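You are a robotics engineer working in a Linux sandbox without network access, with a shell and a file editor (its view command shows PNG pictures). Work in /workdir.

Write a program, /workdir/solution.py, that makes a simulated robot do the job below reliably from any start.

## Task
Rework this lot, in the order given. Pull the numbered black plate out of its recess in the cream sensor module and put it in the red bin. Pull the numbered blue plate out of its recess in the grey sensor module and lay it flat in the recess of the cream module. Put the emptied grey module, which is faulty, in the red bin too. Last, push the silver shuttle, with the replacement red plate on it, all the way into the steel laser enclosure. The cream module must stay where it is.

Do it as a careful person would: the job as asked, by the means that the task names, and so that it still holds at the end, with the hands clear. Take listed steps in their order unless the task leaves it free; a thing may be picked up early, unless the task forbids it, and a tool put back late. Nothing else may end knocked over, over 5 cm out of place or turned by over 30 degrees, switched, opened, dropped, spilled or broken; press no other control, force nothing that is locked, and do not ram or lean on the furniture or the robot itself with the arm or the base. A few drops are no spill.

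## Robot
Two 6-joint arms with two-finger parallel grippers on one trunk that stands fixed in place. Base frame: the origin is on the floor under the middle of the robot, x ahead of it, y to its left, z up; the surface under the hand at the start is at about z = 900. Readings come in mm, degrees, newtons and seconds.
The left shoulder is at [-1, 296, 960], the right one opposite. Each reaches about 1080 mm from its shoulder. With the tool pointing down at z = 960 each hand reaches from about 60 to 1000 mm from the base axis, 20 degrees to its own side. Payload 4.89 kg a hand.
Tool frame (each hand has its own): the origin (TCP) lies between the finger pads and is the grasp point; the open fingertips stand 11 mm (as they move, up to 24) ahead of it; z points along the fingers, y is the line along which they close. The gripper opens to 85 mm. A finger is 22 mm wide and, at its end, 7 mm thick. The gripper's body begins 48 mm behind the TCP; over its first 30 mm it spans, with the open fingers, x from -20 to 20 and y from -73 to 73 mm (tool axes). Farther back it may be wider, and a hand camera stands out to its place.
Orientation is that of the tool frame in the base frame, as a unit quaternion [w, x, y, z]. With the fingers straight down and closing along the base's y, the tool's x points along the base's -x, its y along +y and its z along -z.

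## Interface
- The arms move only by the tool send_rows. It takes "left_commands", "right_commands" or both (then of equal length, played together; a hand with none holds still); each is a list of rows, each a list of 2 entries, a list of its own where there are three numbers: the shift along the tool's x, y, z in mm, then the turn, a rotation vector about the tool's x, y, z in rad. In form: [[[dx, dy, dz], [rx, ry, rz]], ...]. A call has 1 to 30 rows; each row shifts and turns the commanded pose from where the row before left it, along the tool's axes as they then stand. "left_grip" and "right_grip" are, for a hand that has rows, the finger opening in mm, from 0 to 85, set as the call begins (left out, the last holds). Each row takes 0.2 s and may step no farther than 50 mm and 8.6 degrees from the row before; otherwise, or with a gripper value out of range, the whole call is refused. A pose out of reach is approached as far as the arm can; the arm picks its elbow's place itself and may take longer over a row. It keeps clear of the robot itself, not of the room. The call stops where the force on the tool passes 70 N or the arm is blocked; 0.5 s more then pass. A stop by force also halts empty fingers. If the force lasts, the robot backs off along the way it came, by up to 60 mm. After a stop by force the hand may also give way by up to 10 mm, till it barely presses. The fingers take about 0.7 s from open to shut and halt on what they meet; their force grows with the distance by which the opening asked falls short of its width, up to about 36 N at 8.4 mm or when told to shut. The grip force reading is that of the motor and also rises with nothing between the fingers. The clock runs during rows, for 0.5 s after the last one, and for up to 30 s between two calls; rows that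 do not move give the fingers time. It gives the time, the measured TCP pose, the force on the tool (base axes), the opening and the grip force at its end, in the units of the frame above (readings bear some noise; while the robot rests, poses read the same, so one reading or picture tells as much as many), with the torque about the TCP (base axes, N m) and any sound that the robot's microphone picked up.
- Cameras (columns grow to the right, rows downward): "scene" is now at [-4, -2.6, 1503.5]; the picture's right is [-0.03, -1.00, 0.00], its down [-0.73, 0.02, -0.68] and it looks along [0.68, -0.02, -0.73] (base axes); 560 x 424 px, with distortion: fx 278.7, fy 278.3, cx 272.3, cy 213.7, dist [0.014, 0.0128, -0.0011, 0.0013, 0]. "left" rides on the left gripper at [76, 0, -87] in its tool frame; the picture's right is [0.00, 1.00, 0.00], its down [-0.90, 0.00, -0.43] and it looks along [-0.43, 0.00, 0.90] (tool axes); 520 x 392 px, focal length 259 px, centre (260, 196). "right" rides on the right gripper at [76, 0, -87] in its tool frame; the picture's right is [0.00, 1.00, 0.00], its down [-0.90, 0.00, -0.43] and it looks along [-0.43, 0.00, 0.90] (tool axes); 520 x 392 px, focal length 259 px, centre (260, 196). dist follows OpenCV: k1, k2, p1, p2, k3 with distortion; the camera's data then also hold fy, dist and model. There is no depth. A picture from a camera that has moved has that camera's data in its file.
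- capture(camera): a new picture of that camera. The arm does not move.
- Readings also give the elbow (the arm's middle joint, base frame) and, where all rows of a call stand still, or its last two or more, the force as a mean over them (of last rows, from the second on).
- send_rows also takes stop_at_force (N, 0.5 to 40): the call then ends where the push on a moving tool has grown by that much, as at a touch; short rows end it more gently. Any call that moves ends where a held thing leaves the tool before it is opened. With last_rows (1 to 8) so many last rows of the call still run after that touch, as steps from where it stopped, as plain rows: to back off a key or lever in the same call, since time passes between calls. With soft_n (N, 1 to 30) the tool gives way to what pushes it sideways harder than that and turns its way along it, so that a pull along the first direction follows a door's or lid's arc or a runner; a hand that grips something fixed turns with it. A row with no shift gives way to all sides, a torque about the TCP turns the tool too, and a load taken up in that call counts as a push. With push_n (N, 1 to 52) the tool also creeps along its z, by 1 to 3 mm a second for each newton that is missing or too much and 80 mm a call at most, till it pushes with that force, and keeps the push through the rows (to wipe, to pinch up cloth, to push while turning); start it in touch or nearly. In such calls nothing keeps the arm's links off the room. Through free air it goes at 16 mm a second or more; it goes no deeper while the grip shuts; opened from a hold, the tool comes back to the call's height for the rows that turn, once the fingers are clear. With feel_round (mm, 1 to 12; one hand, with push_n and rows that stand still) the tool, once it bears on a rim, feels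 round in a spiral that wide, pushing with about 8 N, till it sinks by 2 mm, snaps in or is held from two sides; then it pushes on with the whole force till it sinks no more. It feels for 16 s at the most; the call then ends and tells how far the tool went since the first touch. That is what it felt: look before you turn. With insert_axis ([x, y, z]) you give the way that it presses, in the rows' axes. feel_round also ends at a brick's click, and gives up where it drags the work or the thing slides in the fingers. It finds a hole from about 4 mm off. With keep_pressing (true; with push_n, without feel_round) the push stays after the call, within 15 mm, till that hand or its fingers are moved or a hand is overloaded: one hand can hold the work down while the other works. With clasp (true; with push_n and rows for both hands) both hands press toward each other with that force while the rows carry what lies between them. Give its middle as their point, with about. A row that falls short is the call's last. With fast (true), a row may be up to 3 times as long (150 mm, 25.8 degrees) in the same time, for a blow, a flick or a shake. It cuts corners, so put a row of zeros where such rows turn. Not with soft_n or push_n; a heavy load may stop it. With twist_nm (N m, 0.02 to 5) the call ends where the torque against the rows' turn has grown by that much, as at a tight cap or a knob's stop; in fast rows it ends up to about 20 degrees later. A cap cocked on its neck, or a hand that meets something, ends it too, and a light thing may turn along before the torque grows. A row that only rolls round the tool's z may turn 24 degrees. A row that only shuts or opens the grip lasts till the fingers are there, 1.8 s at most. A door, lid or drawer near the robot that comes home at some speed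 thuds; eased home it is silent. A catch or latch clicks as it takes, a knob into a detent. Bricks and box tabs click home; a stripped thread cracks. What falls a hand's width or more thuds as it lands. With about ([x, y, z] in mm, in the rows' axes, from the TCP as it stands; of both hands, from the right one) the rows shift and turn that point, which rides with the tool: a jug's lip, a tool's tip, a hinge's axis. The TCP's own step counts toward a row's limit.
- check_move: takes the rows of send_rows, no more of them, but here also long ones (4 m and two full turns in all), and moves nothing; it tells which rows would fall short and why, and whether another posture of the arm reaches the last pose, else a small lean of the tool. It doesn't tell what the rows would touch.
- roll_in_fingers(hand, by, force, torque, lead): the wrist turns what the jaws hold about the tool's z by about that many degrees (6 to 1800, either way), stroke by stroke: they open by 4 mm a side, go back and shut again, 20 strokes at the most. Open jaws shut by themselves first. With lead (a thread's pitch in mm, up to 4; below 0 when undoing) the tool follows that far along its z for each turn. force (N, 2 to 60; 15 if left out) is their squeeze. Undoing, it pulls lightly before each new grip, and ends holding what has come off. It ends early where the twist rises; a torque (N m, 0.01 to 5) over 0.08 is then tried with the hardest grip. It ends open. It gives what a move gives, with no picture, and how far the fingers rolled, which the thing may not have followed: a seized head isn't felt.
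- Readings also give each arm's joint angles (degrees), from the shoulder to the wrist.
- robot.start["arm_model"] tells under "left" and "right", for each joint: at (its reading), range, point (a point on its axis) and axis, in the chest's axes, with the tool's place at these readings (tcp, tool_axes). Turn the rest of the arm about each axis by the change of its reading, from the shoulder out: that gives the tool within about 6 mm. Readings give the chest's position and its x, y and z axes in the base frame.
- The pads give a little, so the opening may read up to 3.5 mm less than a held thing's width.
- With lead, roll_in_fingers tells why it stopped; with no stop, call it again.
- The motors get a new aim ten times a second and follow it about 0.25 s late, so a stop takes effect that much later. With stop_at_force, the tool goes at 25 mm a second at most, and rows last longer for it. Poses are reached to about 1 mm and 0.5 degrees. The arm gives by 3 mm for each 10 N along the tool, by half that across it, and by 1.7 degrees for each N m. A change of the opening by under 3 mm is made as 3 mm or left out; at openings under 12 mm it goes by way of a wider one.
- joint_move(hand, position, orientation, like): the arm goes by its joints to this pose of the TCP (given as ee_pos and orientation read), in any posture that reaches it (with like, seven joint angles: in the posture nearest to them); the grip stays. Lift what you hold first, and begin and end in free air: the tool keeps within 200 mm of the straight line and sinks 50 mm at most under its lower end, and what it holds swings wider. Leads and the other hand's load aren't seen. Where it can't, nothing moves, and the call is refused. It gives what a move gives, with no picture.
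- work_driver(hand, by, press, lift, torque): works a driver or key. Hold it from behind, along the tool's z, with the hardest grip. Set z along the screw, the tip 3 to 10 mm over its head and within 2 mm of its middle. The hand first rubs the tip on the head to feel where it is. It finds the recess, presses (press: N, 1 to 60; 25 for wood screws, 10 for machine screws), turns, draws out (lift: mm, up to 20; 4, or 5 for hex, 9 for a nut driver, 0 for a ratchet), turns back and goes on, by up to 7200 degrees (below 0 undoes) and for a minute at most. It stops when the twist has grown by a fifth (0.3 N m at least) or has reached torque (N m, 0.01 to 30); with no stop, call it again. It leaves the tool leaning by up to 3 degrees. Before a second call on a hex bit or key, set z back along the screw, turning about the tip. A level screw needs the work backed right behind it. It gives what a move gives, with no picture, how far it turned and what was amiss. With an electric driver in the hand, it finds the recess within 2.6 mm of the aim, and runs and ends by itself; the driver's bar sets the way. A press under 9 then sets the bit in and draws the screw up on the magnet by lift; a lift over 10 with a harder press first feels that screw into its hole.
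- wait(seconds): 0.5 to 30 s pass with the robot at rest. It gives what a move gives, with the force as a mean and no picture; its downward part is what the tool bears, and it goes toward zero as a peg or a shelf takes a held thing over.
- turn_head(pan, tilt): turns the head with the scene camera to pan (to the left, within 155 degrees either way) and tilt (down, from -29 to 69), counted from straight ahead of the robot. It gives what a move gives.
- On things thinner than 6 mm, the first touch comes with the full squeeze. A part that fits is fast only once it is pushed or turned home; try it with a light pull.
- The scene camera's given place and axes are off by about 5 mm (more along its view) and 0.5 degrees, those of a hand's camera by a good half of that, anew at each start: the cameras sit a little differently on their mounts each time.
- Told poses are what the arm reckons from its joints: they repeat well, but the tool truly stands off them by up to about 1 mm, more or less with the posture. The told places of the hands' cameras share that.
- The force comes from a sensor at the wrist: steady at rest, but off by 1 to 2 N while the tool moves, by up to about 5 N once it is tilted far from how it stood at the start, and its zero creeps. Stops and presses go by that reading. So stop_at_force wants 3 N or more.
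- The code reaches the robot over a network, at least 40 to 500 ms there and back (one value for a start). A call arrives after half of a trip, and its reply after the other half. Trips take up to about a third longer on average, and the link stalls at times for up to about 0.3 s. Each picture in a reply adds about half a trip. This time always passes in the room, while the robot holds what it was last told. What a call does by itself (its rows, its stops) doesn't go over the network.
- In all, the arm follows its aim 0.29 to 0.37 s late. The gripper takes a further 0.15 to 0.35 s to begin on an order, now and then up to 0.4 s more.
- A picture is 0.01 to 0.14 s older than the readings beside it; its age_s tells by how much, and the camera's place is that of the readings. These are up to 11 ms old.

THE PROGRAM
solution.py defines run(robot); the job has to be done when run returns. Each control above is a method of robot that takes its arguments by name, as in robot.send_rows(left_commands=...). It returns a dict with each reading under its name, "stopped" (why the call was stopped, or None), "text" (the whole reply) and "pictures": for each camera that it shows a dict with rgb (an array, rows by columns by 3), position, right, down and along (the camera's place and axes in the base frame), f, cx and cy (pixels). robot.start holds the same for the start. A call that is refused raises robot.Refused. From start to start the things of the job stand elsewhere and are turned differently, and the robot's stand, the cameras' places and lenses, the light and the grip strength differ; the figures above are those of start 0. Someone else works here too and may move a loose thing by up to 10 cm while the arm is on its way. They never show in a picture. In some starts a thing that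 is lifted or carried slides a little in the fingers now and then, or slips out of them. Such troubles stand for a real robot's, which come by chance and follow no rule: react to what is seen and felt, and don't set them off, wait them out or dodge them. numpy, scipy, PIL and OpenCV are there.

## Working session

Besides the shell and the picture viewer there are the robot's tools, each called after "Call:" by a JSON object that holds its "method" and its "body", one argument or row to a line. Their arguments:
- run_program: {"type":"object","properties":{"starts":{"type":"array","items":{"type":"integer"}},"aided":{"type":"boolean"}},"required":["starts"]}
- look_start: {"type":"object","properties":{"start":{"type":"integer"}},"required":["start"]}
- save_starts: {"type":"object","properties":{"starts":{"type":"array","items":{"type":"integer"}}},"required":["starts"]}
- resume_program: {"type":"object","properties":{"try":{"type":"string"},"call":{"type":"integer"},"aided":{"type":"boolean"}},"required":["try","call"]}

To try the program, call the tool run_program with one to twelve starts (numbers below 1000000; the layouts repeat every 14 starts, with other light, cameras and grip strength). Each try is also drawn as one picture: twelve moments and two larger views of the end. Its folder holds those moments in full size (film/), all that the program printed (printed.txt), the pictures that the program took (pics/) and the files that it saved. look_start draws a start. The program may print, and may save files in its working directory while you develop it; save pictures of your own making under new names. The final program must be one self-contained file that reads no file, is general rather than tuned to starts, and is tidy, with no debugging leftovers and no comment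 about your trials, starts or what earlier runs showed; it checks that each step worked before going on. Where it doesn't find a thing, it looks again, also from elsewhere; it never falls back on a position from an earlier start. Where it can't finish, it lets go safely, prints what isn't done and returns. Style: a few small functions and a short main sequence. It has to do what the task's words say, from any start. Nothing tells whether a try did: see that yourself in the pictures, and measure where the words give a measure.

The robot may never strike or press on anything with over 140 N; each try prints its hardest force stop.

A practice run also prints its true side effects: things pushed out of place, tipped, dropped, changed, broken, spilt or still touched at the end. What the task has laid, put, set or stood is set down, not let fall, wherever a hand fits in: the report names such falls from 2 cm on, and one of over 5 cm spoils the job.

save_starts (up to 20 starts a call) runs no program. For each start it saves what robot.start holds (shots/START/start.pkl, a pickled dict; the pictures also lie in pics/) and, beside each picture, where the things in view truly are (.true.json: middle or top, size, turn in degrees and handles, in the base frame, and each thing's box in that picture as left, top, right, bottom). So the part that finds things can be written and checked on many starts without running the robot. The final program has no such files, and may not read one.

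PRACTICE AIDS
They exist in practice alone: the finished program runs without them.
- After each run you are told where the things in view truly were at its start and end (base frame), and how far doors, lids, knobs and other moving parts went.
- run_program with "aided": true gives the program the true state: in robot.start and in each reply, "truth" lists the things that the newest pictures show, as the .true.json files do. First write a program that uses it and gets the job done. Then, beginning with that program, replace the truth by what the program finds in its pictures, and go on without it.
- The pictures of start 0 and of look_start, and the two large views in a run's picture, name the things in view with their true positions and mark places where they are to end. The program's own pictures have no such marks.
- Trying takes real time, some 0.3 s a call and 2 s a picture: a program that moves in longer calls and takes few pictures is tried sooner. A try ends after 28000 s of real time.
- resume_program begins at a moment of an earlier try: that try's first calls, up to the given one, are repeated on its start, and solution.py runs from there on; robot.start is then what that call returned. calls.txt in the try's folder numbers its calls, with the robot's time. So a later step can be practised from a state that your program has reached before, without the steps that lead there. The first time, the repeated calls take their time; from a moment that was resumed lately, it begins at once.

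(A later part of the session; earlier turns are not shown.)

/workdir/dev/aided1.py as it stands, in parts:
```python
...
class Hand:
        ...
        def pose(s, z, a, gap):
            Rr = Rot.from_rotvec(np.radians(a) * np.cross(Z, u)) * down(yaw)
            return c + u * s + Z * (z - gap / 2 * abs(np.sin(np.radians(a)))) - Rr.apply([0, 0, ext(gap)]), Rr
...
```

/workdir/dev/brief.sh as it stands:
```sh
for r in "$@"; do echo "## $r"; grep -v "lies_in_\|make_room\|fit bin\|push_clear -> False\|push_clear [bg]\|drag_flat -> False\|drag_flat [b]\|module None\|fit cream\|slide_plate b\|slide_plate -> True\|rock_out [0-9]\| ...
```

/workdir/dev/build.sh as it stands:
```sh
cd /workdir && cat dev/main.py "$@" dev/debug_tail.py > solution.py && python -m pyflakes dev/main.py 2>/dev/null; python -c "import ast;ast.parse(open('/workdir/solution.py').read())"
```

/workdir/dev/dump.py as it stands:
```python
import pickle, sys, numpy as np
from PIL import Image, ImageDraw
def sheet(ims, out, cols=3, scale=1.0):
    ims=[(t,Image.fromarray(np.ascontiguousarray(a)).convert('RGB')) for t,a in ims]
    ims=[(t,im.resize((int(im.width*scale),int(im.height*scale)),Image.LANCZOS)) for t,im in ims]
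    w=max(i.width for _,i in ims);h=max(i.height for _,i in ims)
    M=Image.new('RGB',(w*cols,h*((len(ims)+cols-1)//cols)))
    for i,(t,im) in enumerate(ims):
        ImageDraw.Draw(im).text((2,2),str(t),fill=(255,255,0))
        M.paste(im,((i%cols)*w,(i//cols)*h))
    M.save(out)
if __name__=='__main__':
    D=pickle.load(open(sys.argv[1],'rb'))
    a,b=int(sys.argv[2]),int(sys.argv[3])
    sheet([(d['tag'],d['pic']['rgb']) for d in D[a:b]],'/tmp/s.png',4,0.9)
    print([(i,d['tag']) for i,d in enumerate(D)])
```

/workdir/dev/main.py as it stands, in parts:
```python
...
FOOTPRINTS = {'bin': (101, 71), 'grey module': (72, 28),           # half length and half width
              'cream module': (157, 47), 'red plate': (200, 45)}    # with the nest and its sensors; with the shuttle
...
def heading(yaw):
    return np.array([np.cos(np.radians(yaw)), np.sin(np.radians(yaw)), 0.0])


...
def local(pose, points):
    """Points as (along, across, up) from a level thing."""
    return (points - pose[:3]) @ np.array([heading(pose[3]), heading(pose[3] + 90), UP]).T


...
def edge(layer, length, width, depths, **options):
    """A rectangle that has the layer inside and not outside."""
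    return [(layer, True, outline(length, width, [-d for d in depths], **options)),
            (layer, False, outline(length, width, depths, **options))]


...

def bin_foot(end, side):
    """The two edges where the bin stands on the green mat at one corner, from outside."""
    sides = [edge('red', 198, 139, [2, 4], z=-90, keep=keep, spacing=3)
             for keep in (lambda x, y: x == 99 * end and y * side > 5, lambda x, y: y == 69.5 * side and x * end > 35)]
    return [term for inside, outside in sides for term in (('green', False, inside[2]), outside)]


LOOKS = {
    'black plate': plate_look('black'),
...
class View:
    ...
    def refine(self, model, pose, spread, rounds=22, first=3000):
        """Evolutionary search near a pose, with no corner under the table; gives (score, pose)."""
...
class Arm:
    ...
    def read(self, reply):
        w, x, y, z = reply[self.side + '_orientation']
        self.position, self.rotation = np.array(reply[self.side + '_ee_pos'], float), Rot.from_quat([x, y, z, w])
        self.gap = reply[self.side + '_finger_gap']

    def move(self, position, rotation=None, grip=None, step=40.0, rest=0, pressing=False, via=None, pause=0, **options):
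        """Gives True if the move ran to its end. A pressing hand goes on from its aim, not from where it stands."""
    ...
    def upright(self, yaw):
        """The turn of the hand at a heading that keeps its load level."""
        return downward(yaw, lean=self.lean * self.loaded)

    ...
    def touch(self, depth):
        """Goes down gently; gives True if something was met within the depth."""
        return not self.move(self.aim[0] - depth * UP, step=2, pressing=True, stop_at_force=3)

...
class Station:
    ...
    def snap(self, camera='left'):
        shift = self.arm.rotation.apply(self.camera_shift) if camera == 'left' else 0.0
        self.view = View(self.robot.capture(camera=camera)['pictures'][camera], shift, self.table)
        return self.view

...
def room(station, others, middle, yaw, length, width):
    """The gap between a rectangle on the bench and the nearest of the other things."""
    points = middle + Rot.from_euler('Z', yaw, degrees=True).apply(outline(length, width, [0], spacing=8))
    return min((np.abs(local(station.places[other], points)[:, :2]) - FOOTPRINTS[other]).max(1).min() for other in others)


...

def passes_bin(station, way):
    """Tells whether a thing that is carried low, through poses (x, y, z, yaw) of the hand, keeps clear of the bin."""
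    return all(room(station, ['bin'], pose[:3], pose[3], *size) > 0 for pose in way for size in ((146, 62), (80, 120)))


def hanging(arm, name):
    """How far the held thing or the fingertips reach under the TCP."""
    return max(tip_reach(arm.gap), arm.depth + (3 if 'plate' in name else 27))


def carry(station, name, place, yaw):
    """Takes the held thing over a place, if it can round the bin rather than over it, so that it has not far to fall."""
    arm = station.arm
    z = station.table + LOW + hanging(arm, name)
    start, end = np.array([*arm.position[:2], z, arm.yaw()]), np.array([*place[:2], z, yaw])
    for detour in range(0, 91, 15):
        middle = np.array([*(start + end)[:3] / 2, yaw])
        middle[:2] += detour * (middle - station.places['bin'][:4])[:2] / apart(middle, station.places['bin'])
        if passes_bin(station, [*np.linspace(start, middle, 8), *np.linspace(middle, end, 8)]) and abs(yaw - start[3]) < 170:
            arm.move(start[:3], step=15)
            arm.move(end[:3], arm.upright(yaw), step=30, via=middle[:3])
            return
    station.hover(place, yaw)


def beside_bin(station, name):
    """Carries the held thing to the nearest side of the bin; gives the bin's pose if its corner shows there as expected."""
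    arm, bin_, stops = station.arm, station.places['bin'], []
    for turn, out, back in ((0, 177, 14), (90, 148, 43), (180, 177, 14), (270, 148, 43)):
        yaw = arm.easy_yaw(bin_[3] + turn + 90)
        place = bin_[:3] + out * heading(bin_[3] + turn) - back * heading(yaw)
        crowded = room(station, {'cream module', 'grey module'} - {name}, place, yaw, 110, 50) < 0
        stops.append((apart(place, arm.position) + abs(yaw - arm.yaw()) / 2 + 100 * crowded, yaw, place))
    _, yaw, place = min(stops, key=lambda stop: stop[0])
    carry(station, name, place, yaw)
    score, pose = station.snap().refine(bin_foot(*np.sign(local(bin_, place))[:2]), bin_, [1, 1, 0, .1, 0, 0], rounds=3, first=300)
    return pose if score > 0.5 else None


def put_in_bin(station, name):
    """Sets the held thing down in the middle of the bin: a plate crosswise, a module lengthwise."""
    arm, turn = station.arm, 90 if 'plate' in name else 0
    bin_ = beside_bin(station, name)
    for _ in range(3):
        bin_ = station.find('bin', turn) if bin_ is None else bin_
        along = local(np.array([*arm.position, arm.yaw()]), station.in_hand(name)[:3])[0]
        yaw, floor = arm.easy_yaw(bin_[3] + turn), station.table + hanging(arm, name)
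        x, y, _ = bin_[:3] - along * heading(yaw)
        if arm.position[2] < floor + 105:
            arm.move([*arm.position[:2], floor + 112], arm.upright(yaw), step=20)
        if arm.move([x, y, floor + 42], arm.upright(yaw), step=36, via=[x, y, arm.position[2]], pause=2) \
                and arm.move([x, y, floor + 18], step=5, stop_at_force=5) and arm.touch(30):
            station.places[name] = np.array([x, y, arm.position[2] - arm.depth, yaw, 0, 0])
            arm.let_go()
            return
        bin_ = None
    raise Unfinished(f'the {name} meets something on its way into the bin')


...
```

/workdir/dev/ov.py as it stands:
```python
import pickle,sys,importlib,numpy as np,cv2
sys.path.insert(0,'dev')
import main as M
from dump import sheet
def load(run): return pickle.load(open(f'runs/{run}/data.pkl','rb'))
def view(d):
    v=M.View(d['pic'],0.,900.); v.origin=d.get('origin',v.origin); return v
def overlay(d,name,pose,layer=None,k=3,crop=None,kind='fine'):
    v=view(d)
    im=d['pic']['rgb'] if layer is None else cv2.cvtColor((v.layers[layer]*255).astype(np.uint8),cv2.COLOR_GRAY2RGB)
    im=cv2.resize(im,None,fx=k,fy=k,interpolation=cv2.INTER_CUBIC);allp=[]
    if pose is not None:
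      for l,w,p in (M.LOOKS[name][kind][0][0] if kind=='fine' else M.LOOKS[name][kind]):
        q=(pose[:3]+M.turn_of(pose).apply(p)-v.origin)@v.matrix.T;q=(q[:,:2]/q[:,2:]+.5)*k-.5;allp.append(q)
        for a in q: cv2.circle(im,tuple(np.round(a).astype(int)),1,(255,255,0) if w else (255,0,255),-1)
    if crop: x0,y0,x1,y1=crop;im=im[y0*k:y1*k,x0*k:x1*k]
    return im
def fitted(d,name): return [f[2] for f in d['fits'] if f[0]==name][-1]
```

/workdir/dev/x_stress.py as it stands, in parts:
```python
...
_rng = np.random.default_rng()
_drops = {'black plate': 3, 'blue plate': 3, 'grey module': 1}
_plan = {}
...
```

```bash
cd /workdir && python - <<'E'
s=open('dev/main.py').read()
def rep(a,b):
    global s
    assert s.count(a)==1,(s.count(a),a)
    s=s.replace(a,b)
def between(a,b,new):
    global s
    i=s.index(a);j=s.index(b,i);s=s[:i]+new+s[j:]
between("def bin_foot(","LOOKS = {",'''def bin_foot(end, side):
    """The two edges where the bin stands on the green mat at one corner, from outside."""
    halves = (lambda x, y: x == 95.5 * end and y * side > 5, lambda x, y: y == 66 * side and x * end > 35)
    return [(layer, not inside, points) for keep in halves for layer, inside, points in edge('green', 191, 132, [3, 5], z=-90, keep=keep)]


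''')
rep("""    score, pose = station.snap().refine(bin_foot(*np.sign(local(bin_, place))[:2]), bin_, [1, 1, 0, .1, 0, 0], rounds=3, first=300)
    return pose if score > 0.5 else None
""","""    score, _ = station.snap().refine(bin_foot(*np.sign(local(bin_, place))[:2]), bin_, [.5, .5, 0, .1, 0, 0], rounds=3, first=300)
    return bin_ if score > 0.5 else None
""")
between("def passes_bin(","def hanging(",'''def passes_low(station, way):
    """Tells whether a thing that is carried low, through poses (x, y, z, yaw) of the hand, keeps clear of bin and shuttle."""
    return all(room(station, ['bin', 'red plate'], pose[:3], pose[3], *size) > 0 for pose in way for size in ((146, 62), (80, 120)))


''')
rep("if passes_bin(station,","if passes_low(station,")
rep("room(station, {'cream module', 'grey module'} - {name}, place","room(station, set(FOOTPRINTS) - {name}, place")
rep("""[x, y, floor + 42], arm.upright(yaw), step=36, via=[x, y, arm.position[2]], pause=2)""","""[x, y, floor + 32], arm.upright(yaw), via=[x, y, arm.position[2]], pause=1)""")
rep("""                and arm.move([x, y, floor + 18], step=5, stop_at_force=5) and arm.touch(30):""","""                and arm.move([x, y, floor + 18], step=5, stop_at_force=5) and arm.touch(30):""")
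open('dev/main.py','w').write(s)
E
grep -B8 -A3 "take_module -> False" runs/029_start128/log.txt | cut -c1-170; python - <<'E'
import sys;sys.path.insert(0,'/workdir/dev')
from ov import *
for run in '029_start127 029_start128 029_start129 029_start130'.split():
    for d in load(run):
        if 'foot' not in d: continue
        model,g,_=d['foot'];v=view(d);m=M.bin_foot(*np.sign(M.local(g,d['pos']))[:2])
        f=lambda g:v.refine(m,g,[.5,.5,0,.1,0,0],rounds=3,first=300)[0]
        print(run,round(f(g),2),[round(max(f(g+np.r_[r*M.heading(a),0,0,0]) for a in range(0,360,20)),2) for r in (6,10,14,20,40,80)])
E
```

```text
 170.9   #27 fit bin [726.9 149.2 989.6 266.6   0.0   0.0] score 0.80 0.66 err [-0.1  0.2 -0.4] yaw 0.6 tilt 0
 173.2   #28 fit grey module [590.2  30.2 927.5 -89.9   0.0   0.0] score 0.75 err [-0.8  0.2  1.0] yaw 0.1 tilt 0
 173.2 lies_in_bin grey module
 173.2 lies_in_bin -> False
 173.2 take_module grey module 0
 173.2 push_clear grey module 5
 183.1     stop touch  [589.4 116.5 923.7] gap 0.0 F [0.0, 0.0, 0.5]
 185.4 push_clear -> True
 185.4 take_module -> False
 189.2   #29 fit bin [726.5 149.2 989.6 266.5   0.0   0.0] score 0.79 0.67 err [-0.5  0.2 -0.4] yaw 0.5 tilt 0
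 191.7   #30 fit grey module [590.5  16.3 926.6 -89.9   0.0   0.0] score 0.75 err [-0.5  0.3  0.1] yaw 0.1 tilt 0
 191.7 lies_in_bin grey module
029_start127 0.97 [np.float32(1.0), np.float32(0.64), np.float32(0.07), np.float32(0.06), np.float32(0.06), np.float32(0.03)]
029_start127 0.94 [np.float32(1.0), np.float32(0.63), np.float32(0.1), np.float32(0.06), np.float32(0.04), np.float32(0.04)]
029_start128 1.0 [np.float32(1.0), np.float32(0.28), np.float32(0.09), np.float32(0.05), np.float32(0.06), np.float32(0.07)]
029_start128 1.0 [np.float32(0.99), np.float32(0.26), np.float32(0.07), np.float32(0.07), np.float32(0.03), np.float32(0.02)]
029_start129 1.0 [np.float32(1.0), np.float32(0.39), np.float32(0.06), np.float32(0.07), np.float32(0.06), np.float32(0.03)]
029_start129 1.0 [np.float32(1.0), np.float32(0.51), np.float32(0.06), np.float32(0.04), np.float32(0.06), np.float32(0.04)]
029_start130 0.81 [np.float32(0.79), np.float32(0.38), np.float32(0.17), np.float32(0.19), np.float32(0.1), np.float32(0.03)]
029_start130 1.0 [np.float32(0.99), np.float32(0.5), np.float32(0.09), np.float32(0.1), np.float32(0.06), np.float32(0.03)]
```

```bash
cd /workdir && sed -i 's/return bin_ if score > 0.5 else None/return bin_ if score > 0.6 else None/' dev/main.py && sed -i "s/_drops = {'black plate': 3, 'blue plate': 3, 'grey module': 1}/_drops = {'black plate': 2, 'blue plate': 2, 'grey module': 1}/" dev/x_stress.py && sh dev/build.sh dev/x_stress.py
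```

```text
(no output)
```

Call:
{"method": "run_program", "body": {
  "starts": [139,134,135],
  "aided": true
}}

```text
start 139: the program ran to its end; ended at 482 s after 240 calls; force stops 0; side effects: marked doesn't lie flat; picture: runs/033_start139/film.png
truly, at the start (base frame, mm): marked plate middle [475.0, 251.0, 923.0], turned -90.0 degrees; reject bin middle [641.0, 247.0, 945.0], turned 71.0 degrees; marked plate middle [640.0, 30.0, 925.0], turned -90.0 degrees; recess of the cream module top [475.0, 251.0, 922.0], turned -90.0 degrees; sensor module middle [640.0, 30.0, 913.0], turned -90.0 degrees; marking shuttle middle [661.0, -234.0, 948.0], slid to 150.0 (shut 0.0, open 150.0); sensor module middle [475.0, 251.0, 911.0], turned -90.0 degrees; laser shutter middle [664.0, -331.0, 1098.0], slid to 99.2 (shut 0.0, open 100.0); right lid screw of the cream module middle [475.0, 187.0, 928.0], turned to 0.0 degrees (shut 0.0, open 1800.0); blank plate middle [660.0, -270.0, 955.0], turned -90.0 degrees
truly, at the end (base frame, mm): marked plate middle [714.0, 209.0, 905.0], turned 72.0 degrees; reject bin middle [716.0, 207.0, 945.0], turned 72.0 degrees; marked plate middle [473.0, 163.0, 940.0], turned -100.0 degrees; recess of the cream module top [475.0, 251.0, 922.0], turned -90.0 degrees; sensor module middle [640.0, 30.0, 913.0], turned -90.0 degrees; marking shuttle middle [661.0, -234.0, 948.0], slid to 150.0 (shut 0.0, open 150.0); sensor module middle [475.0, 251.0, 911.0], turned -90.0 degrees; right lid screw of the grey module middle [640.0, -34.0, 930.0], turned to 0.0 degrees (shut 0.0, open 1800.0)
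truly, parts that move: marking shuttle slides from 0 (shut) to 150 (open) mm: 150 at the start, 150 to 150 on the way, 150 at the end; laser shutter slides from 0 (shut) to 100 (open) mm: 99.2 at the start, 99.2 to 99.2 on the way, 99.2 at the end; right lid screw of the cream module turns from 0 (shut) to 1800 (open) degrees: 0 at the start, 0 to 0 on the way, 0 at the end; left lid screw of the cream module turns from 0 (shut) to 1800 (open) degrees: 0 at the start, 0 to 0 on the way, 0 at the end; left lid screw of the grey module turns from 0 (shut) to 1800 (open) degrees: 0 at the start, 0 to 0 on the way, 0 at the end; right lid screw of the grey module turns from 0 (shut) to 1800 (open) degrees: 0 at the start, 0 to 0 on the way, 0 at the end
Stopped: the blue plate was not found. Not done: blue plate into the cream module; grey module into the bin; shuttle into the enclosure.

start 134: the program ran to its end; ended at 811 s after 351 calls; force stops 0; side effects: none; picture: runs/033_start134/film.png
truly, at the start (base frame, mm): marked plate middle [425.0, 251.0, 923.0], turned -90.0 degrees; reject bin middle [619.0, 240.0, 945.0], turned -41.0 degrees; marked plate middle [590.0, 30.0, 925.0], turned -90.0 degrees; recess of the cream module top [425.0, 251.0, 922.0], turned -90.0 degrees; sensor module middle [590.0, 30.0, 913.0], turned -90.0 degrees; marking shuttle middle [611.0, -234.0, 948.0], slid to 150.0 (shut 0.0, open 150.0); sensor module middle [425.0, 251.0, 911.0], turned -90.0 degrees; laser shutter middle [614.0, -331.0, 1098.0], slid to 99.2 (shut 0.0, open 100.0); blank plate middle [610.0, -270.0, 955.0], turned -90.0 degrees; right lid screw of the cream module middle [425.0, 187.0, 928.0], turned to 0.0 degrees (shut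 0.0, open 1800.0); electric screwdriver middle [875.0, -19.0, 1102.0], turned -90.0 degrees
truly, at the end (base frame, mm): marked plate middle [633.0, 233.0, 905.0], turned -35.0 degrees; reject bin middle [634.0, 231.0, 945.0], turned -35.0 degrees; marked plate middle [425.0, 251.0, 923.0], turned -90.0 degrees; recess of the cream module top [424.0, 251.0, 922.0], turned -90.0 degrees; sensor module middle [631.0, 230.0, 920.0], turned -125.0 degrees; marking shuttle middle [611.0, -234.0, 948.0], slid to 150.0 (shut 0.0, open 150.0); sensor module middle [424.0, 251.0, 911.0], turned -90.0 degrees; right lid screw of the grey module middle [594.0, 178.0, 937.0], turned to 0.0 degrees (shut 0.0, open 1800.0); left lid screw of the cream module middle [423.0, 315.0, 928.0], turned to 0.0 degrees (shut 0.0, open 1800.0); left lid screw of the grey module middle [668.0, 282.0, 937.0], turned to 0.0 degrees (shut 0.0, open 1800.0); laser shutter middle [614.0, -331.0, 1098.0], slid to 99.2 (shut 0.0, open 100.0); electric screwdriver middle [875.0, -19.0, 1102.0], turned -90.0 degrees
truly, parts that move: marking shuttle slides from 0 (shut) to 150 (open) mm: 150 at the start, 150 to 150 on the way, 150 at the end; laser shutter slides from 0 (shut) to 100 (open) mm: 99.2 at the start, 99.2 to 99.2 on the way, 99.2 at the end; right lid screw of the cream module turns from 0 (shut) to 1800 (open) degrees: 0 at the start, 0 to 0 on the way, 0 at the end; left lid screw of the cream module turns from 0 (shut) to 1800 (open) degrees: 0 at the start, 0 to 0 on the way, 0 at the end; left lid screw of the grey module turns from 0 (shut) to 1800 (open) degrees: 0 at the start, 0 to 0 on the way, 0 at the end; right lid screw of the grey module turns from 0 (shut) to 1800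 (open) degrees: 0 at the start, 0 to 0 on the way, 0 at the end

start 135: the program ran to its end; ended at 1676 s after 1010 calls; force stops 0; side effects: marked plate was let fall 3 cm into its place; picture: runs/033_start135/film.png
truly, at the start (base frame, mm): marked plate middle [425.0, 251.0, 923.0], turned -90.0 degrees; reject bin middle [633.0, 259.0, 945.0], turned -103.0 degrees; marked plate middle [590.0, 30.0, 925.0], turned -90.0 degrees; recess of the cream module top [425.0, 251.0, 922.0], turned -90.0 degrees; sensor module middle [590.0, 30.0, 913.0], turned -90.0 degrees; marking shuttle middle [611.0, -234.0, 948.0], slid to 150.0 (shut 0.0, open 150.0); sensor module middle [425.0, 251.0, 911.0], turned -90.0 degrees; laser shutter middle [614.0, -331.0, 1098.0], slid to 99.2 (shut 0.0, open 100.0); left lid screw of the cream module middle [425.0, 315.0, 928.0], turned to 0.0 degrees (shut 0.0, open 1800.0); right lid screw of the cream module middle [425.0, 187.0, 928.0], turned to 0.0 degrees (shut 0.0, open 1800.0); blank plate middle [610.0, -270.0, 955.0], turned -90.0 degrees; right lid screw of the grey module middle [590.0, -34.0, 930.0], turned to 0.0 degrees (shut 0.0, open 1800.0); blue slotted tray middle [597.0, 567.0, 930.0], turned -90.0 degrees
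truly, at the end (base frame, mm): marked plate middle [417.0, 248.0, 925.0], turned -104.0 degrees; reject bin middle [633.0, 259.0, 945.0], turned -103.0 degrees; marked plate middle [590.0, 30.0, 925.0], turned -90.0 degrees; recess of the cream module top [423.0, 249.0, 922.0], turned -90.0 degrees; sensor module middle [590.0, 30.0, 913.0], turned -90.0 degrees; marking shuttle middle [611.0, -234.0, 948.0], slid to 150.0 (shut 0.0, open 150.0); sensor module middle [423.0, 249.0, 911.0], turned -90.0 degrees; right lid screw of the cream module middle [423.0, 185.0, 928.0], turned to 0.0 degrees (shut 0.0, open 1800.0); left lid screw of the grey module middle [590.0, 94.0, 930.0], turned to 0.0 degrees (shut 0.0, open 1800.0); left lid screw of the cream module middle [423.0, 313.0, 928.0], turned to 0.0 degrees (shut 0.0, open 1800.0); laser shutter middle [614.0, -331.0, 1098.0], slid to 99.2 (shut 0.0, open 100.0); electric screwdriver middle [875.0, -19.0, 1102.0], turned -90.0 degrees
truly, parts that move: marking shuttle slides from 0 (shut) to 150 (open) mm: 150 at the start, 150 to 150 on the way, 150 at the end; laser shutter slides from 0 (shut) to 100 (open) mm: 99.2 at the start, 99.2 to 99.2 on the way, 99.2 at the end; left lid screw of the cream module turns from 0 (shut) to 1800 (open) degrees: 0 at the start, 0 to 0 on the way, 0 at the end; right lid screw of the cream module turns from 0 (shut) to 1800 (open) degrees: 0 at the start, 0 to 0 on the way, 0 at the end; right lid screw of the grey module turns from 0 (shut) to 1800 (open) degrees: 0 at the start, 0 to 0 on the way, 0 at the end; left lid screw of the grey module turns from 0 (shut) to 1800 (open) degrees: 0 at the start, 0 to 0 on the way, 0 at the end
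Stopped: the black plate could not be put in its place. Not done: black plate into the bin; blue plate into the cream module; grey module into the bin; shuttle into the enclosure.
```

```bash
cd /workdir; sed -i 's/|calibrate\\|shift"/|calibrate\\|shift\\|beside_bin\\|plate None\\|fit grey module.*NOPE"/' dev/brief.sh; cat > dev/short.py <<'E'
import sys,re
for run in sys.argv[1:]:
    print('##',run);out=[];lastfit={};binp=None
    for l in open(f'/workdir/runs/{run}/log.txt'):
        l=re.sub(' +',' ',l.strip()).replace('[ ','[');m=re.match(r'([0-9.]+) (.*)',l)
        if not m: out.append(l[:150]);continue
        t,x=int(float(m.group(1))),m.group(2)
        f=re.match(r'#(\d+) fit (.*?) \[(.*?)\] score ([0-9.]+)(.*)',x)
        if f:
            p=[round(float(v)) for v in f.group(3).split()];tl=re.search(r'tilt (\d+)',f.group(5))
            if f.group(2)=='bin':
                if binp is None or abs(p[0]-binp[0])+abs(p[1]-binp[1])>5: out.append(f'{t} BIN {p[0]},{p[1]},{p[3]}');binp=p
                continue
            e=re.search(r'err \[(.*?)\]',f.group(5));e=[round(float(v)) for v in e.group(1).split()] if e else [0,0,0]
            lastfit[f.group(2)]=f"#{f.group(1)} {p[:4] if abs(p[4])+abs(p[5])<5 else p} s{f.group(4)}"+(f" T{tl.group(1)}" if tl and int(tl.group(1))>2 else '')+(f' ERR{e}' if max(map(abs,e))>5 else '');continue
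        a=re.match(r'(lies_in_bin|lies_in_recess) (.* (plate|module))$',x)
        if a: out.append(f'{t} AT {a.group(2)[:5]} {lastfit.get(a.group(2))}');continue
        if re.match(r'(drag_flat|push_clear|pinch_up|rock_out|take_module) -> True|(pinch_up|rock_out|slide_plate) -> False|lies_in_\w+ -> True',x): out[-1]+=' | '+x.replace(' -> True','').replace(' -> False','=F');continue
        if 'DROPPED' in x: out[-1]+=' | DROP '+re.sub(r'\.\d','',re.search(r'\[.*?\]',x).group(0));continue
        if 'left the tool' in x: out[-1]+=' | SLIP '+re.sub(r'\.\d','',re.findall(r'\[[-0-9. ]+\]',x)[0]);continue
        if ' foot ' in x: out[-1]+=' | foot '+x.split()[2];continue
        if x.startswith('stop') and 'touch' not in x: out[-1]+=' | '+x[:130];continue
        if 'RAISED' in x and 'Slipped' not in x or x.startswith(('withdraw','push_shuttle')): out.append(f'{t} {x}')
    print('\n'.join(out))
E
python dev/short.py 033_start139 033_start134 033_start135
```

```text
## 033_start139
32 BIN 639,248,160
37 AT black #5 [474, 252, 925, 90] s0.66
41 BIN 713,209,162
75 AT black #12 [467, 252, 924, -90] s0.68 | rock_out | DROP [514 265 973]
115 AT black #17 [535, 267, 912, -94, 1, -20] s0.56 T18 | drag_flat
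144 AT black #20 [538, 266, 911, 83, -1, 18] s0.56 T17 | push_clear
167 AT black #22 [542, 263, 908, 85, 1, 13] s0.55 T10 | drag_flat
196 AT black #25 [548, 262, 902, 91] s0.58 | push_clear
224 AT black #27 [568, 119, 902, 93] s0.59 | pinch_up | DROP [574 106 975]
254 AT black #30 [559, 96, 902, -87] s0.62 | push_clear
277 AT black #32 [560, 74, 902, -87] s0.64 | pinch_up | foot 1.0
319 AT black #35 [714, 210, 906, 72] s0.52 | lies_in_bin
330 AT blue  #38 [640, 30, 927, 90] s0.65
359 AT blue  #43 [631, 32, 928, -90] s0.65 | rock_out | DROP [506 179 973]
394 AT blue  #47 [560, 181, 908, 91] s0.96 T180 ERR[-1, 2, 6] | push_clear
419 AT blue  #49 [569, 120, 909, 94] s0.97 | pinch_up | DROP [471 158 975]
477 withdraw
## 033_start134
34 BIN 618,240,49
42 AT black #6 [424, 252, 924, 90] s0.68
77 AT black #11 [417, 252, 924, -90] s0.64 | rock_out | DROP [426 254 972]
122 AT black #15 [427, 253, 925, -69] s0.68 T3 | pinch_up | DROP [432 254 974]
156 AT black #18 [455, 258, 924, 123, -15, 20] s0.58 T24 | drag_flat
179 AT black #20 [467, 258, 920, 130, -14, 13] s0.59 T18 | drag_flat
201 AT black #22 [471, 257, 918, 131, -13, 10] s0.57 T17
228 AT black #25 [484, 274, 916, 127, -12, 7] s0.54 T14 | drag_flat
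252 AT black #27 [484, 275, 916, 127, -12, 7] s0.55 T14 | SLIP [486 271 943]
277 AT black #29 [489, 281, 915, -58, 14, 0] s0.57 T14 | drag_flat
296 BIN 621,237,51
300 AT black #31 [490, 275, 915, -58, 13, 0] s0.54 T13 | drag_flat
326 AT black #33 [492, 270, 914, -57, 8, -12] s0.53 T14 | drag_flat
349 AT black #35 [492, 270, 914, -57, 8, -11] s0.54 T14 | SLIP [493 268 982]
371 BIN 631,232,55
378 AT black #38 [495, 270, 910, -71, 4, -11] s0.55 T12
408 AT black #41 [515, 279, 901, 100] s0.57 | push_clear
431 AT black #43 [517, 320, 901, 97] s0.55 | pinch_up | foot 0.65
478 AT black #46 [633, 234, 905, -35] s0.52 | lies_in_bin
488 AT blue  #48 [590, 31, 926, 90] s0.64
516 AT blue  #52 [582, 31, 926, -90] s0.66 | rock_out | DROP [547 61 973]
553 AT blue  #55 [537, 64, 902, 90] s0.61 | push_clear
579 AT blue  #57 [521, -21, 909, 89] s0.95 ERR[-1, 2, 6] | push_clear
607 AT blue  #59 [520, -63, 902, 89] s0.58 | pinch_up | DROP [447 174 1044]
640 AT blue  #62 [497, 183, 915, 100, -5, 8] s0.85 T171 ERR[-1, 2, 6] | drag_flat
667 AT blue  #64 [502, 182, 914, 98, -4, 6] s0.85 T172 ERR[0, 3, 6] | push_clear
695 AT blue  #66 [509, 70, 909, 98] s0.96 | pinch_up
737 AT blue  #69 [424, 253, 926, -90] s0.75 T180 | lies_in_recess
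751 AT grey  #72 [590, 31, 927, -90] s0.78 | take_module | SLIP [579 42 984]
775 AT grey  #75 [582, 41, 927, -72] s0.78 | take_module | foot 0.96
806 AT grey  #79 [631, 231, 934, -125] s0.73 | lies_in_bin
806 push_shuttle
806 withdraw
## 033_start135
37 BIN 632,259,347
41 AT black #5 [424, 251, 925, 90] s0.68
72 AT black #10 [417, 251, 925, -90] s0.71 | rock_out | SLIP [428 259 972]
114 AT black #15 [414, 257, 929, -102] s0.75 T4 | slide_plate=F
170 AT black #22 [413, 254, 927, -102] s0.75 | slide_plate=F
225 AT black #29 [415, 250, 926, -102] s0.74 | slide_plate=F
281 AT black #36 [415, 249, 927, -102] s0.74 | slide_plate=F
335 AT black #43 [416, 249, 926, -101] s0.71 | slide_plate=F
390 AT black #50 [417, 249, 927, -102] s0.73 | slide_plate=F
445 AT black #57 [417, 249, 926, -102] s0.73 | slide_plate=F
501 AT black #64 [417, 249, 926, -102] s0.71 T3 | slide_plate=F
556 AT black #71 [417, 248, 926, -102] s0.74 | slide_plate=F
612 AT black #78 [417, 248, 926, -102] s0.70 | slide_plate=F
667 AT black #85 [417, 248, 926, -103] s0.71 | slide_plate=F
722 AT black #92 [417, 248, 926, -103] s0.75 | slide_plate=F
778 AT black #99 [417, 248, 927, -102] s0.74 | slide_plate=F
833 AT black #106 [418, 248, 926, -103] s0.72 | slide_plate=F
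888 AT black #113 [418, 248, 926, -103] s0.69 | slide_plate=F
944 AT black #120 [418, 248, 926, -103] s0.72 | slide_plate=F
1000 AT black #127 [418, 248, 927, -104] s0.70 | slide_plate=F
1056 AT black #134 [418, 248, 926, -104] s0.75 | slide_plate=F
1113 AT black #141 [418, 248, 926, -104] s0.73 | slide_plate=F
1169 AT black #148 [417, 248, 927, -104] s0.74 | slide_plate=F
1225 AT black #155 [418, 247, 926, -104] s0.74 | slide_plate=F
1280 AT black #162 [418, 248, 926, -104] s0.73 | slide_plate=F
1336 AT black #169 [417, 248, 926, -104] s0.73 | slide_plate=F
1392 AT black #176 [417, 247, 926, -104] s0.74 | slide_plate=F
1448 AT black #183 [417, 247, 926, -104] s0.74 | slide_plate=F
1504 AT black #190 [417, 247, 926, -104] s0.73 | slide_plate=F
1560 AT black #197 [416, 247, 926, -104] s0.73 | slide_plate=F
1616 AT black #204 [417, 247, 926, -104] s0.76 | slide_plate=F
1672 AT black #211 [416, 248, 926, -104] s0.72
1672 withdraw
```

```bash
cd /workdir && tail -32 runs/033_start139/log.txt | grep "fit blue\|DROP" | cut -c1-150; python - <<'E'
import sys;sys.path.insert(0,'dev')
from ov import *
D=load('033_start139');ds=[d for d in D if d['t']>445][1:4]
for d in ds: print(d['n'],d['pos'],[(t['centre'],t['yaw'],t['tilt']) for t in d['truth'] if t['name']=='marked plate'])
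E=load('033_start134');F=load('033_start135')
ims=[d['pic']['rgb'] for d in ds]+[E[22]['pic']['rgb'],E[33]['pic']['rgb'],F[36]['pic']['rgb']]
cv2.imwrite('/tmp/o.png',np.vstack([np.hstack(ims[:3]),np.hstack(ims[3:])])[...,::-1])
E
```

```text
 419.5   #49 fit blue plate [568.6 120.3 908.6  93.8  -2.0   0.3] score 0.97 0.02 
 442.1 === DROPPED blue plate [471.2 158.3 975.1] from cream [ -2.8 -93.8]
 450.8   #51 fit blue plate None score 0.54 0.05 
 450.8   #51 fit blue plate None score 0.63 0.41 0.41 0.27 
 456.9   #53 fit blue plate None score 0.40 0.06 
 456.9   #53 fit blue plate None score 0.47 0.40 0.33 0.32 
 465.4   #55 fit blue plate None score 0.36 0.06 
 465.4   #55 fit blue plate None score 0.54 0.43 0.36 0.35 
 471.9   #57 fit blue plate None score 0.33 0.05 
 471.9   #57 fit blue plate None score 0.56 0.47 0.38 0.33 
51 [ 467.9  139.3 1044.6] [([714.0, 209.0, 905.0], 72.0, 0), ([473.0, 163.0, 940.0], -100.0, 164)]
52 [ 471.5  158.5 1215.4] [([714.0, 209.0, 905.0], 72.0, 0), ([473.0, 163.0, 940.0], -100.0, 164)]
53 [ 416.8  229.4 1045.6] [([714.0, 209.0, 905.0], 72.0, 0), ([473.0, 163.0, 940.0], -100.0, 164)]
```

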